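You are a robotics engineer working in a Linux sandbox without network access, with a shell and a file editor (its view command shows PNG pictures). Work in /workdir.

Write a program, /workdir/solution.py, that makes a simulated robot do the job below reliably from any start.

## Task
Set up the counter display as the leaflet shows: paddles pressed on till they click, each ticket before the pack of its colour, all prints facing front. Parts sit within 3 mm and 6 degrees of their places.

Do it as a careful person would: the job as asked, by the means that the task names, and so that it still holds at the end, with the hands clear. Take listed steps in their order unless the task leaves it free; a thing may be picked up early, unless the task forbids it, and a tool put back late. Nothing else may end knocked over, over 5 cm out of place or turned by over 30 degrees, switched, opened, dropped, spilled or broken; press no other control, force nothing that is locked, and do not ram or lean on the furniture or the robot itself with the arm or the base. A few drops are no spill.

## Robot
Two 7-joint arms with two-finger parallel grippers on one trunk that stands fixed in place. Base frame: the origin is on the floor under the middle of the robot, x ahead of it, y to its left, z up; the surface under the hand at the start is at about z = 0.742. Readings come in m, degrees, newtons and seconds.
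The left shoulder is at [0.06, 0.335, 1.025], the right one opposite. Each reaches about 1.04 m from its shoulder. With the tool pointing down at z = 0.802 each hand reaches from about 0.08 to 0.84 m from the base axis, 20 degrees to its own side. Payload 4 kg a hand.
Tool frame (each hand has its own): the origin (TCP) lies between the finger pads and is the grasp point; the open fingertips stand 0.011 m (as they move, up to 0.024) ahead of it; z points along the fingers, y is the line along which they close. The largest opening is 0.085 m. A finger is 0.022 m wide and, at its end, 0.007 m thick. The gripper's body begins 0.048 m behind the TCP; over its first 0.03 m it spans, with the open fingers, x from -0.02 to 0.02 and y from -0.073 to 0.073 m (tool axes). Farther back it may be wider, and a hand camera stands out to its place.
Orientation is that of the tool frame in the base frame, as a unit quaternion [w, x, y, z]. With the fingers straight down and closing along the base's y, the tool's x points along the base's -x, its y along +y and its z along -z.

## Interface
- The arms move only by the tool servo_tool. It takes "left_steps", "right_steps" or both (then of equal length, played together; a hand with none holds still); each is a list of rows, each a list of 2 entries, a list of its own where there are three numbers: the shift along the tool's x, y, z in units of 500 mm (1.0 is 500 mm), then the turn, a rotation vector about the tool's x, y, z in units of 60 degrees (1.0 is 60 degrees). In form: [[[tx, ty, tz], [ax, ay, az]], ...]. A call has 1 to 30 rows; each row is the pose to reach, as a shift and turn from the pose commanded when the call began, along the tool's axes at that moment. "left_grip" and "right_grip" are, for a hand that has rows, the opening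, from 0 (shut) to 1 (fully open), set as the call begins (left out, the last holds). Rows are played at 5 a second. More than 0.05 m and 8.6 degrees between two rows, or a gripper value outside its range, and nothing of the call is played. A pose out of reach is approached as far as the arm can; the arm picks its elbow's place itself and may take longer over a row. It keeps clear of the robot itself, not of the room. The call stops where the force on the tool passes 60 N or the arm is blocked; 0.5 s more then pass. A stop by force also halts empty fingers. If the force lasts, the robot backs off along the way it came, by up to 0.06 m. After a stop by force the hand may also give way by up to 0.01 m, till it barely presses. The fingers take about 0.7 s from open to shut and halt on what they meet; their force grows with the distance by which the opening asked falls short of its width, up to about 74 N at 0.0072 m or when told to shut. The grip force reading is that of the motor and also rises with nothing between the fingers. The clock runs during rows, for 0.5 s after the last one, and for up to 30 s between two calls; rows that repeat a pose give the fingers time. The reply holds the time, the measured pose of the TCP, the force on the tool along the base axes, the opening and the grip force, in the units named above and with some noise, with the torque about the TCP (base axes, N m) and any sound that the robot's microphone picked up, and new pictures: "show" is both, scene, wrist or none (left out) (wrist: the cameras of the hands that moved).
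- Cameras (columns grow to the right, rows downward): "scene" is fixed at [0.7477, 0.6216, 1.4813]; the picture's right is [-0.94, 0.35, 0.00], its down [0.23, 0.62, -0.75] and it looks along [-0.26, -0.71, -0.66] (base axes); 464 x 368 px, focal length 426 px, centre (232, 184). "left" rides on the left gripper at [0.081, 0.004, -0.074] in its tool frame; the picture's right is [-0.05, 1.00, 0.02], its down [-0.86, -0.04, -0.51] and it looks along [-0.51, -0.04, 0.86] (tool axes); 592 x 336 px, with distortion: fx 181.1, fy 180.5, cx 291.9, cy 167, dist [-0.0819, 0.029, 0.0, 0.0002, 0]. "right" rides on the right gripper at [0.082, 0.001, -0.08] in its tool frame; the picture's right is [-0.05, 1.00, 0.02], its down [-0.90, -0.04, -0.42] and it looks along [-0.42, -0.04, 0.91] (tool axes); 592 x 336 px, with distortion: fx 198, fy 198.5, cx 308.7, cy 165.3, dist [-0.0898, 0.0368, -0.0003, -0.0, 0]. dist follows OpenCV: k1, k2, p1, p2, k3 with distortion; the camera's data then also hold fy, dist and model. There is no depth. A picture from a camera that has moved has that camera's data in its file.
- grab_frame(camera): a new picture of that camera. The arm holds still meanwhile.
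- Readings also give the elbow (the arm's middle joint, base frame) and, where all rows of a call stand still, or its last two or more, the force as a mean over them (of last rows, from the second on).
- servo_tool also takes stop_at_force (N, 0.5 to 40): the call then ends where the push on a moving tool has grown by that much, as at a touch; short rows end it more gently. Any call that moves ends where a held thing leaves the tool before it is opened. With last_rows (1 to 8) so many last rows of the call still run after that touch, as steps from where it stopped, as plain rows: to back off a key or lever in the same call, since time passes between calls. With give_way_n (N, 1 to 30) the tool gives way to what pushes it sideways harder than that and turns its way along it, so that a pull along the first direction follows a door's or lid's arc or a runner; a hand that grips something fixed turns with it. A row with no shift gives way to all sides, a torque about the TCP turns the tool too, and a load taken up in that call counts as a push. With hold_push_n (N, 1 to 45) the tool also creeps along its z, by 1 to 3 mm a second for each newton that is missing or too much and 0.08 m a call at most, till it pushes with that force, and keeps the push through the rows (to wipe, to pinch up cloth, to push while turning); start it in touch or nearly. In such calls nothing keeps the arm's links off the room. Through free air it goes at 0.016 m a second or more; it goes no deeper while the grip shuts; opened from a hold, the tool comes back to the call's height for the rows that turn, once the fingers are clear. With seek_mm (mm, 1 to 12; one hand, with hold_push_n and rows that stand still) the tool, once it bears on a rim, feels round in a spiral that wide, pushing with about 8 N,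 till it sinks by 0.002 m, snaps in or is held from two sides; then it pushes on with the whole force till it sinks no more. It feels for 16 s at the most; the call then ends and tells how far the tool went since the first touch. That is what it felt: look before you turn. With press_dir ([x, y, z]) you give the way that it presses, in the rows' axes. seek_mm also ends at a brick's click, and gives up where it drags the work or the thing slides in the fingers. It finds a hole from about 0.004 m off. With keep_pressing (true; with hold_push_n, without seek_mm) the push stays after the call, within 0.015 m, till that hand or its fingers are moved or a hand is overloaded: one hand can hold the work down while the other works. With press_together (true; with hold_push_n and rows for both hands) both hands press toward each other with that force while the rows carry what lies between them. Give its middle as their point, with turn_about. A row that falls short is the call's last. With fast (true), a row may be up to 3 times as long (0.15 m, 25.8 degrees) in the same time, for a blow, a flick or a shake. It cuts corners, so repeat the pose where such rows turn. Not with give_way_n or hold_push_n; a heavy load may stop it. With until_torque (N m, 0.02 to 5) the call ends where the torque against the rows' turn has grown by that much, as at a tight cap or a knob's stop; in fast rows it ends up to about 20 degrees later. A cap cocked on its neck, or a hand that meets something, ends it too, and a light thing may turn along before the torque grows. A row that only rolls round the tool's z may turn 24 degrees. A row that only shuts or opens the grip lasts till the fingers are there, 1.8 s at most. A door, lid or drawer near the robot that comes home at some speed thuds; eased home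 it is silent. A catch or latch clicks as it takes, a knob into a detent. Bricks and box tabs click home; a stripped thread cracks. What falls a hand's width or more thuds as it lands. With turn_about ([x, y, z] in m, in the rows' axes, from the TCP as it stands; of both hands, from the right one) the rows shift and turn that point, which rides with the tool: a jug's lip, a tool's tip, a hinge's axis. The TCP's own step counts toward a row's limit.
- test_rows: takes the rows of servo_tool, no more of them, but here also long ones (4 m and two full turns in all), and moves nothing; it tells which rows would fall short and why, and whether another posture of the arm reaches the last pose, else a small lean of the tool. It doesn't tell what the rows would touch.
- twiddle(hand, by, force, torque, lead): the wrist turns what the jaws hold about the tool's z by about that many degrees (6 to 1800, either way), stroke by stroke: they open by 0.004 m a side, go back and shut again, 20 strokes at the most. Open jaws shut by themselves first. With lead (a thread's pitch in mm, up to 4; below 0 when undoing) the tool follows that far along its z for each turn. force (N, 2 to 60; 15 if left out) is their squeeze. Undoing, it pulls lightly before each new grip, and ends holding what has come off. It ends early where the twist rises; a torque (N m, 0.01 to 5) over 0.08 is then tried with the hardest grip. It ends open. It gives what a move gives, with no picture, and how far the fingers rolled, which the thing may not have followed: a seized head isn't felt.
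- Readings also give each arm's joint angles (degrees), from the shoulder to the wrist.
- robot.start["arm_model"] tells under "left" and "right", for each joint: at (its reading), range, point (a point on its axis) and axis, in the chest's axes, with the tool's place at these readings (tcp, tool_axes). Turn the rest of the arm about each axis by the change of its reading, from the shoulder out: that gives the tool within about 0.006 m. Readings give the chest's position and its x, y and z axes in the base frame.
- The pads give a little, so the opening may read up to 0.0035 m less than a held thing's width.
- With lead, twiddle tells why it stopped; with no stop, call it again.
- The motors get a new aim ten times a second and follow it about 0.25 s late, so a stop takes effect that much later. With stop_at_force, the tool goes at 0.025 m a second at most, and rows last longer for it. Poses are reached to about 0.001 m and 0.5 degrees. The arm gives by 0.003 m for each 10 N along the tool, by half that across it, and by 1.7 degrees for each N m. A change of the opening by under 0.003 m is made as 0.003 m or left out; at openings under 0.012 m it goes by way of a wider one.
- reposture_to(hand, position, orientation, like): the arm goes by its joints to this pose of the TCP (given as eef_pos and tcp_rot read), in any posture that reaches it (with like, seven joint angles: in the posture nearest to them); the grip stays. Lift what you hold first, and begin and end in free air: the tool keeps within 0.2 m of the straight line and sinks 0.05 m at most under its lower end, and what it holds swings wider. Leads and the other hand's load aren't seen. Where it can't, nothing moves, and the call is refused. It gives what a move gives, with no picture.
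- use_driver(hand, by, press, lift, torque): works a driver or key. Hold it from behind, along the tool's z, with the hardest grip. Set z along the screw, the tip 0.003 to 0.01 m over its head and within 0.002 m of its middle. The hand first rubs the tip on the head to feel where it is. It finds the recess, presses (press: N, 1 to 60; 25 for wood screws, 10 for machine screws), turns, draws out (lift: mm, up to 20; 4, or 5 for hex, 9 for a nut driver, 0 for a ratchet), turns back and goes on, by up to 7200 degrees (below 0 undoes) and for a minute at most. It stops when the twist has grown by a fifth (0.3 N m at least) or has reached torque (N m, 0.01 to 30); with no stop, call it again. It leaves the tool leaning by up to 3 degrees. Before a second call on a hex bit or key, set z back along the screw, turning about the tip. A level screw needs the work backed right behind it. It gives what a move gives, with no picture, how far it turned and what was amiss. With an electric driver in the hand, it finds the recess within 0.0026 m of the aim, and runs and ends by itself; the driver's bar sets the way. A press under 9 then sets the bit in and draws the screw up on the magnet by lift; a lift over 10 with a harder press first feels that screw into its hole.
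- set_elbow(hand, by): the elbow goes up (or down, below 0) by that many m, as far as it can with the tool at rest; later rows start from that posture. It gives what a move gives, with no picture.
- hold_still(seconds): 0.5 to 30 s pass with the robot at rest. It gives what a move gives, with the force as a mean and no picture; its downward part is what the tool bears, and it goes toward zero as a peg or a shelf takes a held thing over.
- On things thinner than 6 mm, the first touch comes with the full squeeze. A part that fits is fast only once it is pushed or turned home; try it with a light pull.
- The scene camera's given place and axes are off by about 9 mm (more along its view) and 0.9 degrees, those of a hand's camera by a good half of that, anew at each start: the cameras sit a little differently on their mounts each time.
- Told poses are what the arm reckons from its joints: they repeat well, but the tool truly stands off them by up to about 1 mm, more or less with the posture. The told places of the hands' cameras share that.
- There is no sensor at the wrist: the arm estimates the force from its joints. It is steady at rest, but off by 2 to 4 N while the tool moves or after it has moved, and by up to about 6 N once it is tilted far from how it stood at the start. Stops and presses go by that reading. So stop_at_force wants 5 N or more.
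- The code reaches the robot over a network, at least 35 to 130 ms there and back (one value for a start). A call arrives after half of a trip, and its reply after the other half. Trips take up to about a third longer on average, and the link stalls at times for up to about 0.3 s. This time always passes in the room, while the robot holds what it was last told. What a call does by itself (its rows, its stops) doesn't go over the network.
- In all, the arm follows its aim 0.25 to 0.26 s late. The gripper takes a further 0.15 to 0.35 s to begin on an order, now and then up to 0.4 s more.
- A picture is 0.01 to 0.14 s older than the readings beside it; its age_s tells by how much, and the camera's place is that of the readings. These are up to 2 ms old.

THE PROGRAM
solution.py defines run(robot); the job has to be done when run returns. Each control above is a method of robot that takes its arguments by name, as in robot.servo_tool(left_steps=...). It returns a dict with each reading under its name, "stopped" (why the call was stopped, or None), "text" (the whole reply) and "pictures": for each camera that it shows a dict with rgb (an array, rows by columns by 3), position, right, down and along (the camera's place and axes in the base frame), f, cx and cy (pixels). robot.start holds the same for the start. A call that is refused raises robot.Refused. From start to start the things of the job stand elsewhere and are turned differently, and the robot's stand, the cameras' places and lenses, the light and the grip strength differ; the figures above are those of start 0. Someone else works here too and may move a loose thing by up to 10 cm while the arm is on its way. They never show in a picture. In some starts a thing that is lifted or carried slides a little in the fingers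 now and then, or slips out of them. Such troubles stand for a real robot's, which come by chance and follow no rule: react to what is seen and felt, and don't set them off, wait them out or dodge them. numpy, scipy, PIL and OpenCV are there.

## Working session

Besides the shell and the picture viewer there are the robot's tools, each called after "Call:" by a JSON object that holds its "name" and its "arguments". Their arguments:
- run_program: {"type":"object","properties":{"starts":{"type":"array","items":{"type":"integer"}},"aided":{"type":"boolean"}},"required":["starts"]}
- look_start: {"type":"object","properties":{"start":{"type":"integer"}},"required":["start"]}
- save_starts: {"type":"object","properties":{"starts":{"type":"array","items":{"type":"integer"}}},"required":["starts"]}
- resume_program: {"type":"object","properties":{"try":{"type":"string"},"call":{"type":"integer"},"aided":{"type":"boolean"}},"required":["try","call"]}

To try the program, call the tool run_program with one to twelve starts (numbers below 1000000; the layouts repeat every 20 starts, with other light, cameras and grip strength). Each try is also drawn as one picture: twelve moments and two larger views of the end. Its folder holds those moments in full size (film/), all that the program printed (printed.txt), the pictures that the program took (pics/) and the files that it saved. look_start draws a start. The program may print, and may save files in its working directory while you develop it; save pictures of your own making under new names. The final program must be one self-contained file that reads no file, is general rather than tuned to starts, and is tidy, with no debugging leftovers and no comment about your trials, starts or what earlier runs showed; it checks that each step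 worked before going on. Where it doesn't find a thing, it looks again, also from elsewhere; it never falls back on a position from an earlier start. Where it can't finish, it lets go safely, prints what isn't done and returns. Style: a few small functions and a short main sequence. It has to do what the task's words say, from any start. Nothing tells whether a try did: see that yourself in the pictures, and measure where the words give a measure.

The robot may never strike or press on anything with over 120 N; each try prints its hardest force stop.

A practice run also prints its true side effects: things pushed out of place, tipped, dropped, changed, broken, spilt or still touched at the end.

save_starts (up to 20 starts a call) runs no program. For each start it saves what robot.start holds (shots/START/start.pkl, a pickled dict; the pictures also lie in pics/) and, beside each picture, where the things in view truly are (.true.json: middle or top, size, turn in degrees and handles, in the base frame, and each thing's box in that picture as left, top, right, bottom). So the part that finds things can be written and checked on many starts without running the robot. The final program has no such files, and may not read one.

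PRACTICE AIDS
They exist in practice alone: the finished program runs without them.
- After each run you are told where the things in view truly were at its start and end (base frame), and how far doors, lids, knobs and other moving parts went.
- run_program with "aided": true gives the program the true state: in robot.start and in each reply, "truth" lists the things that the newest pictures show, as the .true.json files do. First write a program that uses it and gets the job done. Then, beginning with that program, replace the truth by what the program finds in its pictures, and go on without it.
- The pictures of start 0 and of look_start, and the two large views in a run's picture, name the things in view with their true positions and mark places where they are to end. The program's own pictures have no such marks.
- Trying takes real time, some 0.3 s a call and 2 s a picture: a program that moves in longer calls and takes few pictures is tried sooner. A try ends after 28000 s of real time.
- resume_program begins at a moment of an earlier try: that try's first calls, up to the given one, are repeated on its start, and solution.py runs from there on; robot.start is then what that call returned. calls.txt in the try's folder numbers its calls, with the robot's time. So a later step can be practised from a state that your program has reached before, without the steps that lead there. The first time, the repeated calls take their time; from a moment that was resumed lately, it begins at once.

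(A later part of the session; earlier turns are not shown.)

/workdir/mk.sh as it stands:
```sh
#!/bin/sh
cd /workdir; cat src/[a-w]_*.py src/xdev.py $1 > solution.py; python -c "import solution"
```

```bash
cd /workdir && cp -r src src_v7 && ./mk.sh && wc -l solution.py && ls
```

```text
1940 solution.py
cal
dev.py
ed.py
lg.sh
mk.sh
mkdrop.py
mkres.py
mock.py
old
pics
recal.py
rp.py
runs
sh.py
shots
sl.py
solution.py
src
src_v1
src_v2
src_v3
src_v4
src_v5
src_v6
src_v7
st.py
start0
t10.py
t11.py
t12.py
t13.py
t14.py
t15.py
t16.py
t17.py
t18.py
t19.py
t20.py
t21.py
t22.py
t23.py
t24.py
t3.py
t4.py
t5.py
t6.py
t7.py
t8.py
t9.py
tr.py
```

Call:
{"name": "run_program", "arguments": {"starts": [120,121,122,123,124,126,128,131,132,133,134,135]}}

```text
start 120: the program ran to its end; ended at 1332 s after 712 calls; force stops 0; side effects: none; picture: runs/019_start120/film.png
truly, at the start (base frame, m): divider middle [0.589, 0.237, 0.776], turned 65.0 degrees; divider middle [0.59, 0.207, 0.776], turned 68.0 degrees; divider middle [0.575, 0.17, 0.776], turned 68.0 degrees; divider middle [0.56, 0.132, 0.776], turned 68.0 degrees; cell pack middle [0.514, -0.48, 0.789], turned 143.0 degrees; orange ticket middle [0.364, -0.496, 0.771], turned 75.0 degrees; tea light pack middle [0.504, -0.375, 0.787], turned 48.0 degrees; green ticket middle [0.456, -0.351, 0.771], turned 85.0 degrees; night bulb pack middle [0.45, -0.546, 0.79], turned -176.0 degrees; blue ticket middle [0.407, -0.398, 0.771], turned 64.0 degrees; front fence middle [0.7, 0.098, 0.767], turned 68.0 degrees; header sign middle [0.591, -0.496, 0.827], turned -113.0 degrees; paddle middle [0.503, 0.09, 0.773], turned -92.0 degrees; paddle middle [0.547, 0.082, 0.773], turned -12.0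 degrees; paddle middle [0.617, 0.046, 0.773], turned -53.0 degrees; display base middle [0.559, -0.149, 0.761], turned -110.0 degrees
truly, at the end (base frame, m): divider middle [0.6, -0.05, 0.78], turned -110.0 degrees; divider middle [0.579, -0.108, 0.78], turned -110.0 degrees; divider middle [0.547, -0.194, 0.78], turned -110.0 degrees; divider middle [0.527, -0.251, 0.78], turned -110.0 degrees; cell pack middle [0.552, -0.065, 0.793], turned -109.0 degrees; orange ticket middle [0.503, -0.048, 0.774], turned -111.0 degrees; tea light pack middle [0.535, -0.141, 0.791], turned -110.0 degrees; green ticket middle [0.477, -0.119, 0.774], turned -110.0 degrees; night bulb pack middle [0.512, -0.213, 0.794], turned -110.0 degrees; blue ticket middle [0.451, -0.191, 0.774], turned -110.0 degrees; front fence middle [0.5, -0.128, 0.771], turned -110.0 degrees; header sign middle [0.638, -0.178, 0.831], turned -110.0 degrees; paddle middle [0.568, -0.152, 0.777], turned -110.0 degrees; paddle middle [0.576, -0.074, 0.777], turned -110.0 degrees; goods board middle [0.501, -0.458, 0.759], turned -113.0 degrees
Setback: the divider is not in the hand
Setback: the paddle is not in the hand
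The display is set up.

start 121: the program ran to its end; ended at 1152 s after 627 calls; force stops 0; side effects: none; picture: runs/019_start121/film.png
truly, at the start (base frame, m): divider middle [0.507, 0.211, 0.776], turned 106.0 degrees; divider middle [0.518, 0.192, 0.776], turned 107.0 degrees; divider middle [0.523, 0.144, 0.776], turned 107.0 degrees; divider middle [0.541, 0.118, 0.776], turned 108.0 degrees; cell pack middle [0.545, -0.488, 0.788], turned 109.0 degrees; orange ticket middle [0.437, -0.411, 0.77], turned 106.0 degrees; tea light pack middle [0.545, -0.398, 0.786], turned -85.0 degrees; green ticket middle [0.491, -0.564, 0.77], turned 105.0 degrees; night bulb pack middle [0.579, -0.568, 0.789], turned 34.0 degrees; blue ticket middle [0.447, -0.481, 0.77], turned 109.0 degrees; front fence middle [0.668, 0.178, 0.766], turned 108.0 degrees; header sign middle [0.659, -0.455, 0.825], turned -79.0 degrees; paddle middle [0.52, 0.053, 0.773], turned -46.0 degrees; paddle middle [0.544, 0.024, 0.764], turned -35.0 degrees; paddle middle [0.624, 0.07, 0.773], turned -75.0 degrees; divider board middle [0.58, 0.15, 0.751], turned -72.0 degrees
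truly, at the end (base frame, m): divider middle [0.566, -0.063, 0.779], turned -76.0 degrees; divider middle [0.58, -0.12, 0.779], turned -76.0 degrees; divider middle [0.615, -0.264, 0.779], turned -76.0 degrees; divider middle [0.601, -0.206, 0.779], turned -76.0 degrees; cell pack middle [0.536, -0.101, 0.791], turned -76.0 degrees; orange ticket middle [0.486, -0.112, 0.774], turned -77.0 degrees; tea light pack middle [0.562, -0.17, 0.79], turned -76.0 degrees; green ticket middle [0.504, -0.184, 0.774], turned -76.0 degrees; night bulb pack middle [0.583, -0.242, 0.793], turned -76.0 degrees; blue ticket middle [0.521, -0.257, 0.774], turned -76.0 degrees; front fence middle [0.527, -0.179, 0.77], turned -76.0 degrees; header sign middle [0.665, -0.145, 0.828], turned -76.0 degrees; paddle middle [0.596, -0.162, 0.777], turned -76.0 degrees; paddle middle [0.56, -0.095, 0.777], turned -76.0 degrees; paddle middle [0.62, -0.232, 0.777], turned -77.0 degrees; goods board middle [0.563, -0.473, 0.759], turned -79.0 degrees
The display is set up.

start 122: the program ran to its end; ended at 1230 s after 651 calls; force stops 0; side effects: none; picture: runs/019_start122/film.png
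truly, at the start (base frame, m): divider middle [0.605, 0.341, 0.769], turned 75.0 degrees; divider middle [0.616, 0.31, 0.769], turned 76.0 degrees; divider middle [0.606, 0.271, 0.769], turned 76.0 degrees; divider middle [0.596, 0.232, 0.769], turned 76.0 degrees; cell pack middle [0.55, -0.388, 0.781], turned -113.0 degrees; orange ticket middle [0.529, -0.275, 0.763], turned -123.0 degrees; tea light pack middle [0.61, -0.286, 0.779], turned -53.0 degrees; green ticket middle [0.478, -0.402, 0.763], turned -124.0 degrees; night bulb pack middle [0.515, -0.454, 0.783], turned -90.0 degrees; blue ticket middle [0.467, -0.355, 0.763], turned 78.0 degrees; front fence middle [0.741, 0.216, 0.759], turned 76.0 degrees; header sign middle [0.679, -0.435, 0.82], turned -127.0 degrees; paddle middle [0.55, 0.16, 0.756], turned -109.0 degrees; paddle middle [0.598, 0.172, 0.756], turned -56.0 degrees; paddle middle [0.659, 0.173, 0.766], turned 73.0 degrees; divider board middle [0.648, 0.24, 0.742], turned -104.0 degrees
truly, at the end (base frame, m): divider middle [0.66, 0.041, 0.772], turned -108.0 degrees; divider middle [0.64, -0.018, 0.772], turned -109.0 degrees; divider middle [0.591, -0.165, 0.772], turned -109.0 degrees; divider middle [0.611, -0.105, 0.772], turned -109.0 degrees; cell pack middle [0.612, 0.025, 0.785], turned -109.0 degrees; orange ticket middle [0.562, 0.042, 0.767], turned -109.0 degrees; tea light pack middle [0.596, -0.052, 0.783], turned -109.0 degrees; green ticket middle [0.537, -0.032, 0.767], turned -109.0 degrees; night bulb pack middle [0.575, -0.127, 0.786], turned -108.0 degrees; blue ticket middle [0.513, -0.105, 0.767], turned -109.0 degrees; front fence middle [0.561, -0.04, 0.763], turned -109.0 degrees; header sign middle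 [0.701, -0.088, 0.824], turned -109.0 degrees; goods board middle [0.58, -0.382, 0.751], turned -114.0 degrees
The display is set up.

start 123: the program ran to its end; ended at 1204 s after 636 calls; force stops 0; side effects: none; picture: runs/019_start123/film.png
truly, at the start (base frame, m): divider middle [0.64, 0.354, 0.77], turned 75.0 degrees; divider middle [0.628, 0.302, 0.77], turned 80.0 degrees; divider middle [0.616, 0.245, 0.77], turned 75.0 degrees; divider middle [0.613, 0.213, 0.77], turned 79.0 degrees; cell pack middle [0.563, -0.386, 0.782], turned -55.0 degrees; orange ticket middle [0.49, -0.295, 0.765], turned 86.0 degrees; tea light pack middle [0.564, -0.297, 0.781], turned -130.0 degrees; green ticket middle [0.477, -0.44, 0.765], turned 72.0 degrees; night bulb pack middle [0.56, -0.481, 0.784], turned 2.0 degrees; blue ticket middle [0.477, -0.352, 0.765], turned 62.0 degrees; front fence middle [0.756, 0.219, 0.761], turned 80.0 degrees; header sign middle [0.678, -0.411, 0.82], turned -103.0 degrees; paddle middle [0.552, 0.179, 0.758], turned -80.0 degrees; paddle middle [0.621, 0.138, 0.767], turned -26.0 degrees; paddle middle [0.678, 0.172, 0.767], turned -63.0 degrees; divider board middle [0.664, 0.235, 0.745], turned -100.0 degrees
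truly, at the end (base frame, m): divider middle [0.639, -0.109, 0.774], turned -117.0 degrees; divider middle [0.611, -0.162, 0.774], turned -117.0 degrees; divider middle [0.68, -0.028, 0.774], turned -117.0 degrees; divider middle [0.708, 0.026, 0.774], turned -117.0 degrees; cell pack middle [0.659, 0.017, 0.786], turned -118.0 degrees; orange ticket middle [0.613, 0.041, 0.768], turned -117.0 degrees; tea light pack middle [0.633, -0.054, 0.784], turned -118.0 degrees; green ticket middle [0.578, -0.026, 0.768], turned -117.0 degrees; night bulb pack middle [0.602, -0.123, 0.788], turned -118.0 degrees; blue ticket middle [0.544, -0.093, 0.768], turned -117.0 degrees; front fence middle [0.6, -0.038, 0.765], turned -117.0 degrees; header sign middle [0.727, -0.102, 0.824], turned -117.0 degrees; goods board middle [0.582, -0.388, 0.753], turned -103.0 degrees
The display is set up.

start 124: the program ran to its end; ended at 1242 s after 653 calls; force stops 0; side effects: none; picture: runs/019_start124/film.png
truly, at the start (base frame, m): divider middle [0.492, 0.441, 0.768], turned -85.0 degrees; divider middle [0.488, 0.387, 0.768], turned 95.0 degrees; divider middle [0.517, 0.344, 0.768], turned 95.0 degrees; divider middle [0.502, 0.318, 0.768], turned 95.0 degrees; cell pack middle [0.672, -0.265, 0.781], turned -106.0 degrees; orange ticket middle [0.546, -0.217, 0.762], turned 95.0 degrees; tea light pack middle [0.633, -0.197, 0.779], turned -168.0 degrees; green ticket middle [0.551, -0.288, 0.762], turned 85.0 degrees; night bulb pack middle [0.672, -0.337, 0.783], turned 19.0 degrees; blue ticket middle [0.586, -0.348, 0.762], turned 87.0 degrees; front fence middle [0.66, 0.34, 0.759], turned 93.0 degrees; header sign middle [0.77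, -0.252, 0.82], turned -84.0 degrees; paddle middle [0.458, 0.234, 0.765], turned -106.0 degrees; paddle middle [0.539, 0.243, 0.765], turned -154.0 degrees; paddle middle [0.598, 0.23, 0.756], turned -85.0 degrees; goods board middle [0.67, -0.262, 0.751], turned -84.0 degrees
truly, at the end (base frame, m): divider middle [0.63, -0.003, 0.772], turned -77.0 degrees; divider middle [0.644, -0.064, 0.772], turned -77.0 degrees; divider middle [0.608, 0.089, 0.772], turned -77.0 degrees; divider middle [0.593, 0.149, 0.772], turned -77.0 degrees; cell pack middle [0.561, 0.11, 0.785], turned -77.0 degrees; orange ticket middle [0.509, 0.098, 0.766], turned -76.0 degrees; tea light pack middle [0.588, 0.036, 0.783], turned -77.0 degrees; green ticket middle [0.527, 0.022, 0.766], turned -77.0 degrees; night bulb pack middle [0.61, -0.039, 0.786], turned -77.0 degrees; blue ticket middle [0.545, -0.055, 0.766], turned -76.0 degrees; front fence middle [0.552, 0.027, 0.762], turned -77.0 degrees; header sign middle [0.699, 0.062, 0.824], turned -77.0 degrees; paddle middle [0.587, 0.116, 0.769], turned -77.0 degrees; paddle middle [0.649, -0.03, 0.769], turned -77.0 degrees; paddle middle [0.624, 0.044, 0.769], turned -78.0 degrees; divider board middle [0.549, 0.343, 0.742], turned -85.0 degrees
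The display is set up.

start 126: the program ran to its end; ended at 1140 s after 620 calls; force stops 0; side effects: none; picture: runs/019_start126/film.png
truly, at the start (base frame, m): divider middle [0.493, 0.464, 0.767], turned 83.0 degrees; divider middle [0.486, 0.415, 0.767], turned 82.0 degrees; divider middle [0.484, 0.386, 0.767], turned 83.0 degrees; divider middle [0.479, 0.346, 0.767], turned 83.0 degrees; cell pack middle [0.622, -0.231, 0.779], turned -112.0 degrees; orange ticket middle [0.521, -0.175, 0.761], turned 97.0 degrees; tea light pack middle [0.602, -0.17, 0.777], turned 40.0 degrees; green ticket middle [0.534, -0.263, 0.761], turned 78.0 degrees; night bulb pack middle [0.629, -0.338, 0.78], turned 29.0 degrees; blue ticket middle [0.548, -0.343, 0.761], turned 96.0 degrees; front fence middle [0.622, 0.349, 0.757], turned 83.0 degrees; header sign middle [0.743, -0.228, 0.817], turned -84.0 degrees; paddle middle [0.422, 0.27, 0.764], turned 146.0 degrees; paddle middle [0.468, 0.267, 0.754], turned -113.0 degrees; paddle middle [0.544, 0.292, 0.764], turned -99.0 degrees; divider board middle [0.528, 0.36, 0.741], turned -97.0 degrees
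truly, at the end (base frame, m): divider middle [0.602, -0.048, 0.77], turned -80.0 degrees; divider middle [0.574, 0.1, 0.77], turned -79.0 degrees; divider middle [0.563, 0.159, 0.77], turned -79.0 degrees; divider middle [0.59, 0.011, 0.77], turned -79.0 degrees; cell pack middle [0.53, 0.122, 0.783], turned -79.0 degrees; orange ticket middle [0.479, 0.113, 0.765], turned -79.0 degrees; tea light pack middle [0.553, 0.05, 0.781], turned -79.0 degrees; green ticket middle [0.493, 0.039, 0.765], turned -79.0 degrees; night bulb pack middle [0.57, -0.023, 0.784], turned -79.0 degrees; blue ticket middle [0.507, -0.035, 0.765], turned -80.0 degrees; front fence middle [0.517, 0.043, 0.761], turned -79.0 degrees; header sign middle [0.659, 0.07, 0.82], turned -79.0 degrees; divider board middle [0.528, 0.361, 0.741], turned -97.0 degrees
The display is set up.

start 128: the program ran to its end; ended at 1156 s after 613 calls; force stops 0; side effects: none; picture: runs/019_start128/film.png
truly, at the start (base frame, m): divider middle [0.5, 0.199, 0.785], turned 88.0 degrees; divider middle [0.499, 0.157, 0.785], turned 88.0 degrees; divider middle [0.505, 0.101, 0.785], turned 92.0 degrees; divider middle [0.496, 0.074, 0.785], turned 88.0 degrees; cell pack middle [0.498, -0.532, 0.798], turned 146.0 degrees; orange ticket middle [0.39, -0.447, 0.779], turned -84.0 degrees; tea light pack middle [0.477, -0.454, 0.796], turned -7.0 degrees; green ticket middle [0.399, -0.607, 0.779], turned 98.0 degrees; night bulb pack middle [0.527, -0.603, 0.8], turned -148.0 degrees; blue ticket middle [0.398, -0.505, 0.779], turned 96.0 degrees; front fence middle [0.647, 0.09, 0.775], turned 88.0 degrees; header sign middle [0.615, -0.51, 0.838], turned -84.0 degrees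; paddle middle [0.445, 0.031, 0.782], turned 90.0 degrees; paddle middle [0.502, 0.024, 0.782], turned 85.0 degrees; paddle middle [0.579, 0.014, 0.782], turned 87.0 degrees; divider board middle [0.547, 0.093, 0.758], turned -92.0 degrees
truly, at the end (base frame, m): divider middle [0.538, -0.262, 0.789], turned -85.0 degrees; divider middle [0.544, -0.325, 0.789], turned -84.0 degrees; divider middle [0.529, -0.166, 0.789], turned -84.0 degrees; divider middle [0.523, -0.103, 0.789], turned -84.0 degrees; cell pack middle [0.484, -0.139, 0.802], turned -85.0 degrees; orange ticket middle [0.43, -0.143, 0.783], turned -84.0 degrees; tea light pack middle [0.501, -0.217, 0.8], turned -84.0 degrees; green ticket middle [0.437, -0.223, 0.783], turned -85.0 degrees; night bulb pack middle [0.514, -0.295, 0.804], turned -85.0 degrees; blue ticket middle [0.445, -0.303, 0.783], turned -84.0 degrees; front fence middle [0.464, -0.221, 0.779], turned -84.0 degrees; header sign middle [0.616, -0.206, 0.842], turned -85.0 degrees; paddle middle [0.539, -0.213, 0.786], turned -85.0 degrees; paddle middle [0.554, -0.292, 0.786], turned -84.0 degrees; paddle middle [0.512, -0.136, 0.786], turned -84.0 degrees; goods board middle [0.513, -0.52, 0.767], turned -84.0 degrees
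The display is set up.

start 131: the program ran to its end; ended at 1064 s after 606 calls; force stops 0; side effects: none; picture: runs/019_start131/film.png
truly, at the start (base frame, m): divider middle [0.53, 0.285, 0.772], turned 84.0 degrees; divider middle [0.527, 0.253, 0.772], turned 82.0 degrees; divider middle [0.523, 0.195, 0.772], turned 84.0 degrees; divider middle [0.519, 0.156, 0.772], turned 84.0 degrees; cell pack middle [0.57, -0.478, 0.784], turned -35.0 degrees; orange ticket middle [0.479, -0.379, 0.766], turned 99.0 degrees; tea light pack middle [0.557, -0.38, 0.782], turned -62.0 degrees; green ticket middle [0.465, -0.468, 0.766], turned 96.0 degrees; night bulb pack middle [0.544, -0.538, 0.785], turned 116.0 degrees; blue ticket middle [0.486, -0.524, 0.766], turned -97.0 degrees; front fence middle [0.659, 0.16, 0.763], turned 84.0 degrees; header sign middle [0.656, -0.448, 0.821], turned -84.0 degrees; paddle middle [0.481, 0.103, 0.769], turned -167.0 degrees; paddle middle [0.526, 0.091, 0.769], turned 84.0 degrees; paddle middle [0.567, 0.093, 0.76], turned -29.0 degrees; divider board middle [0.567, 0.17, 0.747], turned -96.0 degrees
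truly, at the end (base frame, m): divider middle [0.658, -0.075, 0.776], turned -145.0 degrees; divider middle [0.609, -0.108, 0.776], turned -145.0 degrees; divider middle [0.537, -0.159, 0.776], turned -145.0 degrees; divider middle [0.488, -0.193, 0.776], turned -145.0 degrees; cell pack middle [0.612, -0.059, 0.788], turned -145.0 degrees; orange ticket middle [0.583, -0.017, 0.77], turned -145.0 degrees; tea light pack middle [0.556, -0.109, 0.786], turned -146.0 degrees; green ticket middle [0.522, -0.06, 0.77], turned -145.0 degrees; night bulb pack middle [0.498, -0.153, 0.789], turned -145.0 degrees; blue ticket middle [0.461, -0.102, 0.77], turned -145.0 degrees; front fence middle [0.536, -0.079, 0.766], turned -145.0 degrees; header sign middle [0.617, -0.196, 0.825], turned -145.0 degrees; paddle middle [0.519, -0.186, 0.773], turned -145.0 degrees; paddle middle [0.576, -0.137, 0.773], turned -145.0 degrees; paddle middle [0.626, -0.08, 0.773], turned -145.0 degrees; goods board middle [0.562, -0.458, 0.755], turned -84.0 degrees
The display is set up.

start 132: the program ran to its end; ended at 1103 s after 599 calls; force stops 0; side effects: none; picture: runs/019_start132/film.png
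truly, at the start (base frame, m): divider middle [0.463, 0.45, 0.774], turned -83.0 degrees; divider middle [0.477, 0.412, 0.774], turned 104.0 degrees; divider middle [0.488, 0.369, 0.774], turned -85.0 degrees; divider middle [0.486, 0.333, 0.774], turned -80.0 degrees; cell pack middle [0.594, -0.257, 0.786], turned 157.0 degrees; orange ticket middle [0.534, -0.15, 0.768], turned 79.0 degrees; tea light pack middle [0.595, -0.176, 0.785], turned -119.0 degrees; green ticket middle [0.499, -0.326, 0.768], turned 92.0 degrees; night bulb pack middle [0.619, -0.343, 0.788], turned 32.0 degrees; blue ticket middle [0.505, -0.258, 0.768], turned 91.0 degrees; front fence middle [0.626, 0.387, 0.764], turned 98.0 degrees; header sign middle [0.716, -0.252, 0.825], turned -94.0 degrees; paddle middle [0.444, 0.258, 0.771], turned 116.0 degrees; paddle middle [0.498, 0.302, 0.771], turned 112.0 degrees; paddle middle [0.574, 0.285, 0.771], turned -151.0 degrees; divider board middle [0.531, 0.374, 0.748], turned -82.0 degrees
truly, at the end (base frame, m): divider middle [0.578, -0.041, 0.778], turned -95.0 degrees; divider middle [0.583, 0.019, 0.778], turned -96.0 degrees; divider middle [0.593, 0.11, 0.778], turned -96.0 degrees; divider middle [0.599, 0.171, 0.778], turned -96.0 degrees; cell pack middle [0.556, 0.145, 0.79], turned -95.0 degrees; orange ticket middle [0.503, 0.15, 0.772], turned -96.0 degrees; tea light pack middle [0.557, 0.068, 0.788], turned -96.0 degrees; green ticket middle [0.496, 0.074, 0.772], turned -96.0 degrees; night bulb pack middle [0.553, -0.008, 0.792], turned -96.0 degrees; blue ticket middle [0.489, -0.002, 0.772], turned -95.0 degrees; front fence middle [0.521, 0.072, 0.768], turned -96.0 degrees; header sign middle [0.666, 0.057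, 0.828], turned -96.0 degrees; divider board middle [0.531, 0.374, 0.748], turned -82.0 degrees
The display is set up.

start 133: the program ran to its end; ended at 1120 s after 613 calls; force stops 0; side effects: none; picture: runs/019_start133/film.png
truly, at the start (base frame, m): divider middle [0.459, 0.352, 0.78], turned 111.0 degrees; divider middle [0.473, 0.315, 0.78], turned -69.0 degrees; divider middle [0.487, 0.278, 0.78], turned -69.0 degrees; divider middle [0.501, 0.255, 0.78], turned 105.0 degrees; cell pack middle [0.655, -0.318, 0.792], turned 86.0 degrees; orange ticket middle [0.585, -0.4, 0.774], turned 73.0 degrees; tea light pack middle [0.666, -0.236, 0.79], turned -107.0 degrees; green ticket middle [0.564, -0.244, 0.774], turned 97.0 degrees; night bulb pack middle [0.662, -0.413, 0.794], turned 51.0 degrees; blue ticket middle [0.591, -0.313, 0.774], turned 98.0 degrees; front fence middle [0.627, 0.309, 0.771], turned 111.0 degrees; header sign middle [0.77, -0.324, 0.83], turned -92.0 degrees; paddle middle [0.472, 0.173, 0.777], turned 102.0 degrees; paddle middle [0.537, 0.171, 0.777], turned -87.0 degrees; paddle middle [0.569, 0.212, 0.777], turned 92.0 degrees; display base middle [0.607, -0.011, 0.765], turned -77.0 degrees
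truly, at the end (base frame, m): divider middle [0.637, -0.113, 0.784], turned -77.0 degrees; divider middle [0.623, -0.054, 0.784], turned -77.0 degrees; divider middle [0.601, 0.034, 0.784], turned -77.0 degrees; divider middle [0.587, 0.093, 0.784], turned -77.0 degrees; cell pack middle [0.556, 0.055, 0.796], turned -77.0 degrees; orange ticket middle [0.506, 0.043, 0.778], turned -77.0 degrees; tea light pack middle [0.583, -0.017, 0.794], turned -77.0 degrees; green ticket middle [0.523, -0.031, 0.778], turned -77.0 degrees; night bulb pack middle [0.604, -0.089, 0.798], turned -77.0 degrees; blue ticket middle [0.541, -0.105, 0.778], turned -77.0 degrees; front fence middle [0.547, -0.025, 0.774], turned -77.0 degrees; header sign middle [0.688, 0.008, 0.834], turned -77.0 degrees; paddle middle [0.617, -0.009, 0.781], turned -77.0 degrees
The display is set up.

start 134: the program ran to its end; ended at 1400 s after 750 calls; force stops 0; side effects: none; picture: runs/019_start134/film.png
truly, at the start (base frame, m): divider middle [0.481, 0.176, 0.782], turned 81.0 degrees; divider middle [0.481, 0.096, 0.782], turned 65.0 degrees; divider middle [0.469, 0.065, 0.782], turned 80.0 degrees; divider middle [0.452, 0.041, 0.782], turned 77.0 degrees; cell pack middle [0.447, -0.531, 0.795], turned -97.0 degrees; orange ticket middle [0.33, -0.613, 0.777], turned -94.0 degrees; tea light pack middle [0.41, -0.444, 0.793], turned 23.0 degrees; green ticket middle [0.34, -0.459, 0.777], turned 86.0 degrees; night bulb pack middle [0.404, -0.638, 0.796], turned -90.0 degrees; blue ticket middle [0.357, -0.517, 0.777], turned 90.0 degrees; front fence middle [0.597, 0.028, 0.773], turned 77.0 degrees; header sign middle [0.535, -0.549, 0.834], turned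 -94.0 degrees; paddle middle [0.368, -0.006, 0.77], turned 169.0 degrees; paddle middle [0.46, -0.022, 0.779], turned -37.0 degrees; paddle middle [0.519, -0.037, 0.779], turned 147.0 degrees; divider board middle [0.503, 0.05, 0.756], turned -103.0 degrees
truly, at the end (base frame, m): divider middle [0.45, -0.345, 0.786], turned -103.0 degrees; divider middle [0.464, -0.285, 0.786], turned -104.0 degrees; divider middle [0.486, -0.195, 0.786], turned -104.0 degrees; divider middle [0.5, -0.135, 0.786], turned -104.0 degrees; cell pack middle [0.455, -0.155, 0.799], turned -103.0 degrees; orange ticket middle [0.403, -0.143, 0.78], turned -103.0 degrees; tea light pack middle [0.445, -0.232, 0.797], turned -104.0 degrees; green ticket middle [0.384, -0.218, 0.78], turned -104.0 degrees; night bulb pack middle [0.429, -0.308, 0.8], turned -104.0 degrees; blue ticket middle [0.366, -0.293, 0.78], turned -104.0 degrees; front fence middle [0.409, -0.223, 0.777], turned -104.0 degrees; header sign middle [0.552, -0.259, 0.837], turned -104.0 degrees; paddle middle [0.469, -0.318, 0.783], turned -103.0 degrees; paddle middle [0.479, -0.162, 0.783], turned -104.0 degrees; paddle middle [0.48, -0.241, 0.783], turned -104.0 degrees; goods board middle [0.436, -0.543, 0.765], turned -94.0 degrees
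Setback: the divider is not in the hand
Setback: the sign is not in the hand
Setback: the sign is not where it was
The display is set up.

start 135: the program ran to its end; ended at 1081 s after 621 calls; force stops 0; side effects: none; picture: runs/019_start135/film.png
truly, at the start (base frame, m): divider middle [0.519, 0.276, 0.765], turned 116.0 degrees; divider middle [0.534, 0.238, 0.765], turned 110.0 degrees; divider middle [0.543, 0.214, 0.765], turned 112.0 degrees; divider middle [0.557, 0.16, 0.765], turned 107.0 degrees; cell pack middle [0.66, -0.393, 0.777], turned 180.0 degrees; orange ticket middle [0.588, -0.515, 0.759], turned 114.0 degrees; tea light pack middle [0.639, -0.332, 0.775], turned -22.0 degrees; green ticket middle [0.544, -0.394, 0.759], turned 109.0 degrees; night bulb pack middle [0.684, -0.509, 0.779], turned -15.0 degrees; blue ticket middle [0.563, -0.452, 0.759], turned 101.0 degrees; front fence middle [0.685, 0.248, 0.755], turned 112.0 degrees; header sign middle [0.763, -0.363, 0.816], turned -66.0 degrees; paddle middle [0.523, 0.099, 0.762], turned -153.0 degrees; paddle middle [0.574, 0.111, 0.762], turned -149.0 degrees; paddle middle [0.65, 0.138, 0.752], turned 95.0 degrees; divider board middle [0.595, 0.213, 0.739], turned -68.0 degrees
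truly, at the end (base frame, m): divider middle [0.643, -0.133, 0.769], turned -63.0 degrees; divider middle [0.571, 0.004, 0.769], turned -62.0 degrees; divider middle [0.6, -0.051, 0.769], turned -62.0 degrees; divider middle [0.67, -0.188, 0.769], turned -63.0 degrees; cell pack middle [0.55, -0.041, 0.781], turned -62.0 degrees; orange ticket middle [0.503, -0.066, 0.763], turned -62.0 degrees; tea light pack middle [0.594, -0.104, 0.779], turned -62.0 degrees; green ticket middle [0.538, -0.134, 0.763], turned -63.0 degrees; night bulb pack middle [0.633, -0.173, 0.783], turned -62.0 degrees; blue ticket middle [0.574, -0.203, 0.763], turned -63.0 degrees; front fence middle [0.561, -0.123, 0.759], turned -62.0 degrees; header sign middle [0.691, -0.056, 0.82], turned -63.0 degrees; paddle middle [0.626, -0.089, 0.766], turned -63.0 degrees; paddle middle [0.573, -0.03, 0.766], turned -63.0 degrees; paddle middle [0.668, -0.154, 0.766], turned -62.0 degrees; goods board middle [0.672, -0.403, 0.747], turned -66.0 degrees
The display is set up.
```

```bash
cd /workdir && ls runs/019_start120 && cat sl.py | head -30 && cat st.py | head -40 && cat src/b_models.py
```

```text
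calls.txt
film
film.png
log.txt
pics
printed.txt
push.txt
solution.py
views.pkl
"""drops and slides by grip: python sl.py RUN..."""
import re,glob,sys,collections
n=collections.Counter()
for f in sorted(f for r in sys.argv[1:] for f in glob.glob(f'/workdir/runs/{r}_*/log.txt')):
    for l in open(f):
        m=re.search(r'PLAN (.*?) -?\d\S* (.*)',l)
        if m: name,g=m[1],re.sub(r'\] \[[^]]*\]',']',m[2]);n[name.split()[-1]]+=1;force=0
        m=re.search(r'gap (\S+) (\d\S+)',l)
        if m and float(m[1])<80: force=max(force,float(m[2])) if 'force' in dir() else 0
        m=re.search(r'held \S+ like \S+ slid \[(\S+) +(\S+) ?\] (\S+)',l)
        if 'not in the hand' in l: print(f.split('/')[3][-3:],l.split()[0],'DROP ',name,force,g[:110])
        elif m and max(abs(float(m[1])),abs(float(m[2])))>6: print(f.split('/')[3][-3:],l.split()[0],'slide',m[1],m[2],name,force,g[:110])
print(n)
"""stats of runs: python st.py 016"""
import sys,glob,re,numpy as np
np.set_printoptions(precision=1,suppress=True,linewidth=200)
S={}
def nums(l): return [float(x) for x in re.findall(r'-?\d+\.?\d*',l)]
for d in sorted(sum((glob.glob(f'runs/{r}_start*') for r in sys.argv[1:]),[])):
    k=None;n=d.split('start')[1]
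    for l in open(d+'/log.txt'):
        w=l.split()
        if 'PLAN' in l: k=[x for x in('divider','paddle','fence','pack','ticket','sign') if x in l][0];first=True;S.setdefault((k,'cost'),[]).append((nums(l)[1],n,w[0]))
        if not k: continue
        v=nums(l);add=lambda key,x:S.setdefault((k,key),[]).append((x,n,w[0]))
        if w[1]=='held': add('held-',-v[1]);add('slid',max(map(abs,v[3:6])))
        if w[1]=='pregrasp': add('pregrasp-',-v[1]);add('preoff',np.linalg.norm(v[2:5]))
        if w[1]=='VERIFY': add('verify-',-v[1]);add('voff',np.linalg.norm(v[3:6]));add('vang',np.linalg.norm(v[6:9]))
        if w[1]=='DOWN': add('down',max(v[4:7]))
for key in sorted(S,key=lambda k:k[::-1]):
    v=sorted(S[key],reverse=True);print('%-9s %-7s n%3d med %5.2f '%(key[1],key[0],len(v),abs(v[len(v)//2][0])),' '.join('%.2f(%s:%s)'%(abs(a),b,c) for a,b,c in v[:4]))


# ---------------------------------------------------------------- the kit and the hand, in mm
# Each part stands on z = 0 and is gripped along y; its front is -y. The kit's scale is measured.

PACKS = {"orange": (55, 20, 82), "green": (86, 40, 78), "blue": (54, 48, 85)}
SLOT_PITCH, FIRST_SLOT = 32, -112
DIVIDER_Y, FENCE_Y, TICKET_Y, SIGN_Y, PACK_FRONT_Y = 4.7, -65.8, -91.8, 87.1, -47.0
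DECK_HEIGHT, BOARD_HEIGHT, HOLDER_HEIGHT = 11.5, 8, 10
POSTS = (-80, 80)
TOOTH_COLOUR = (0.93, 1, 1.05)
PACK_PRINTS = ((-1, 1, 0.87, 1, 1), (-1, 0.7, 0.6, 0.85, 0.3), (-1, 0.45, 0.2, 0.5, 0.5),
               (1, 0.75, 0.5, 0.87, 0.2), (1, 0.62, 0.08, 0.39, 1))
TICKET_PRINTS = (-1, 0.84, 0.31, 0.7, 1), (-1, 0.76, 0.76, 0.92, 0.2)
SIGN_PRINTS = (-1, 0.68, 0.4, 0.85, 0.6), (-1, 0.55, 0.15, 0.3, 0.25)


@dataclass(eq=False)
class Kind:
    name: str
    colour: str
    solids: list
    grips: list         # (closing axis, point between the pads, width)
    guide: float        # height of what guides it into its seat
    prints: tuple = ()  # (face: -1 front or 1 back; width, bottom and top as shares of the face; paleness)
    is_soft: bool = False


def pack(colour):
    width, depth, height = PACKS[colour]
    along_x, along_z = (14 - width / 2, 0, width / 2 - 14), (14, height / 2 - 12, height / 2 + 12, height - 14)
    grips = [(axis, (0, 0, z), size) for axis, size in (("y", depth), ("x", width)) for z in along_z]
    grips += [(axis, (x, 0, height / 2), size) for axis, size in (("y", depth), ("z", height)) for x in along_x]
    return Kind(f"{colour} pack", colour, [box(span(0, width), span(0, depth), (0, height))], grips, 52, PACK_PRINTS, True)


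def ticket(colour):
    grips = [("y", (0, 0, 35), 3.2), ("y", (0, 0, 9), 3.2), ("x", (0, 0, 16), 46), ("z", (0, 0, 22), 44)]
    return Kind(f"{colour} ticket", colour, [box((-23, 23), (-1.6, 1.6), (0, 44))], grips, 14, TICKET_PRINTS)


DIVIDER = Kind("divider", "white",
               [[(x, y, z) for y in (-2, 2) for x, z in
                 ((-64, 0), (64, 0), (64, 56), (30.5, 56), (-57, 40.2), (-61.5, 37), (-64, 32))]],
               [("y", (x, 0, z), 4) for x, z in ((0, 39), (22, 43), (48, 44), (-22, 35), (-48, 20), (0, 12), (48, 12))]
               + [("z", (44, 0, 28), 56)], 16)
PADDLE = Kind("paddle", "yellow",
              [box((-15, 15), (-2, 2), (0, 50))] + walls((-15, 15), (2, 30), span(0, 12.6), span(16, 12.6), (0, 12)),
              [("y", (0, 0, 36), 4), ("y", (0, 14, 6), 32), ("x", (0, 0, 36), 30), ("x", (0, 14, 6), 30)], 10)
FENCE = Kind("fence", "white", [np.r_[box((-120, 120), (-2, 2), (0, 32.5)), box((-116.5, 116.5), (-2, 2), [36])]],
             [(axis, (x, 0, 18), width) for axis, width in (("y", 4), ("z", 36)) for x in (0, -45, 45, -90, 90)], 16)
SIGN = Kind("sign", "red", [box((-110, 110), (-2, 2), (100, 162))] + [rod(x, 0, 3.7, (0, 100)) for x in POSTS],
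            [("y", (x, 0, 142), 4) for x in (0, -45, 45, -90, 90)] + [("x", (x, 0, 72), 7.4) for x in POSTS]
            + [("z", (x, 0, 131), 62) for x in (0, -45, 45)],
            28, SIGN_PRINTS)
LEAFLET_FACE = shift(z=3 * MM) @ turn("x", -30)
LEAFLET = Shape([apply(LEAFLET_FACE, box((-210, 210), (0, 1), (0, 300)) * MM)], 1, 6 * MM)
PLAN_PANEL = (105, 198), (38, 62)


def lanes(order):
    """For packs in this order: the dividers' x, and each lane's colour, middle x and stud y."""
    widths = [SLOT_PITCH * np.ceil(PACKS[colour][0] / SLOT_PITCH) for colour in order]
    borders = FIRST_SLOT + np.cumsum([0] + widths)
    return borders, [(colour, border + width / 2, PACKS[colour][1] - 27.75)
                     for colour, border, width in zip(order, borders, widths)]


def base_solids(order=()):
    slots = [span(FIRST_SLOT + SLOT_PITCH * k, 7.2) for k in range(8)]
    teeth = np.r_[-124.6, np.ravel(slots), 124.6].reshape(-1, 2)
    solids = [box((-134.5, 134.5), (-99.7, 99.7), (-9, 0))]
    solids += [box(xs, ys, (0, 15.4)) for xs in teeth for ys in ((-58.6, -48.8), (58.2, 68))]
    solids += walls(span(0, 251.5), (-72.3, -58.6), span(0, 242.4), span(FENCE_Y, 6.5), (0, 14.6))
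    solids += [rod(x, SIGN_Y, 8.85, (0, 28.1)) for x in POSTS]
    for _, x, stud_y in lanes(order)[1]:
        solids += walls(span(x, 55.6), span(TICKET_Y, 11.9), span(x, 49), span(TICKET_Y, 5.8), (0, 13.4))
        solids.append(box(span(x, 11.2), span(stud_y, 11.2), (0, 8.8)))
    return solids


def fingertip(gap):
    """How far the fingertips stand ahead of the TCP at this opening."""
    return np.sqrt(0.0575 ** 2 - (gap / 2 - 0.0057) ** 2) - 0.033


@lru_cache(None)
def hand_shape(gap):
    """Fingers, palm, camera and wrist in the tool's frame."""
    y, z = gap / 2 / MM, fingertip(gap) / MM
    finger = [box((-11, 11), (y, y + 7.5), (z - 38, z)),
              np.r_[box((-8, 8), (y + 6, y + 9), [z - 14]), box((-8, 8), (y + 2, y + 14), (z - 38, z - 20))],
              np.r_[box((-19.5, 19.5), (y + 1, y + 14), [z - 39]), box((-19.5, 19.5), (6, 20), [-78])],
              np.r_[box((-14, 14), (y + 14, y + 31), [z - 45]), box((-14, 14), (45, 70), [-72 - y / 3])]]
    body = [box((-32, 32), (-40, 40), (-140, -63)), box((-65, 70), (-50, 50), (-310, -125))]
    return Shape(finger + [solid * (1, -1, 1) for solid in finger] + body, MM, 8 * MM)


CAMERA_HOUSING = Shape([box((55, 112), (-30, 30), (-115, -60)), box((40, 112), (-48, 48), (-210, -115))], MM, 8 * MM)


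def hand_bodies(tool, gap):
    return [(hand_shape(round(gap, 3)), tool), (CAMERA_HOUSING, tool)]
```

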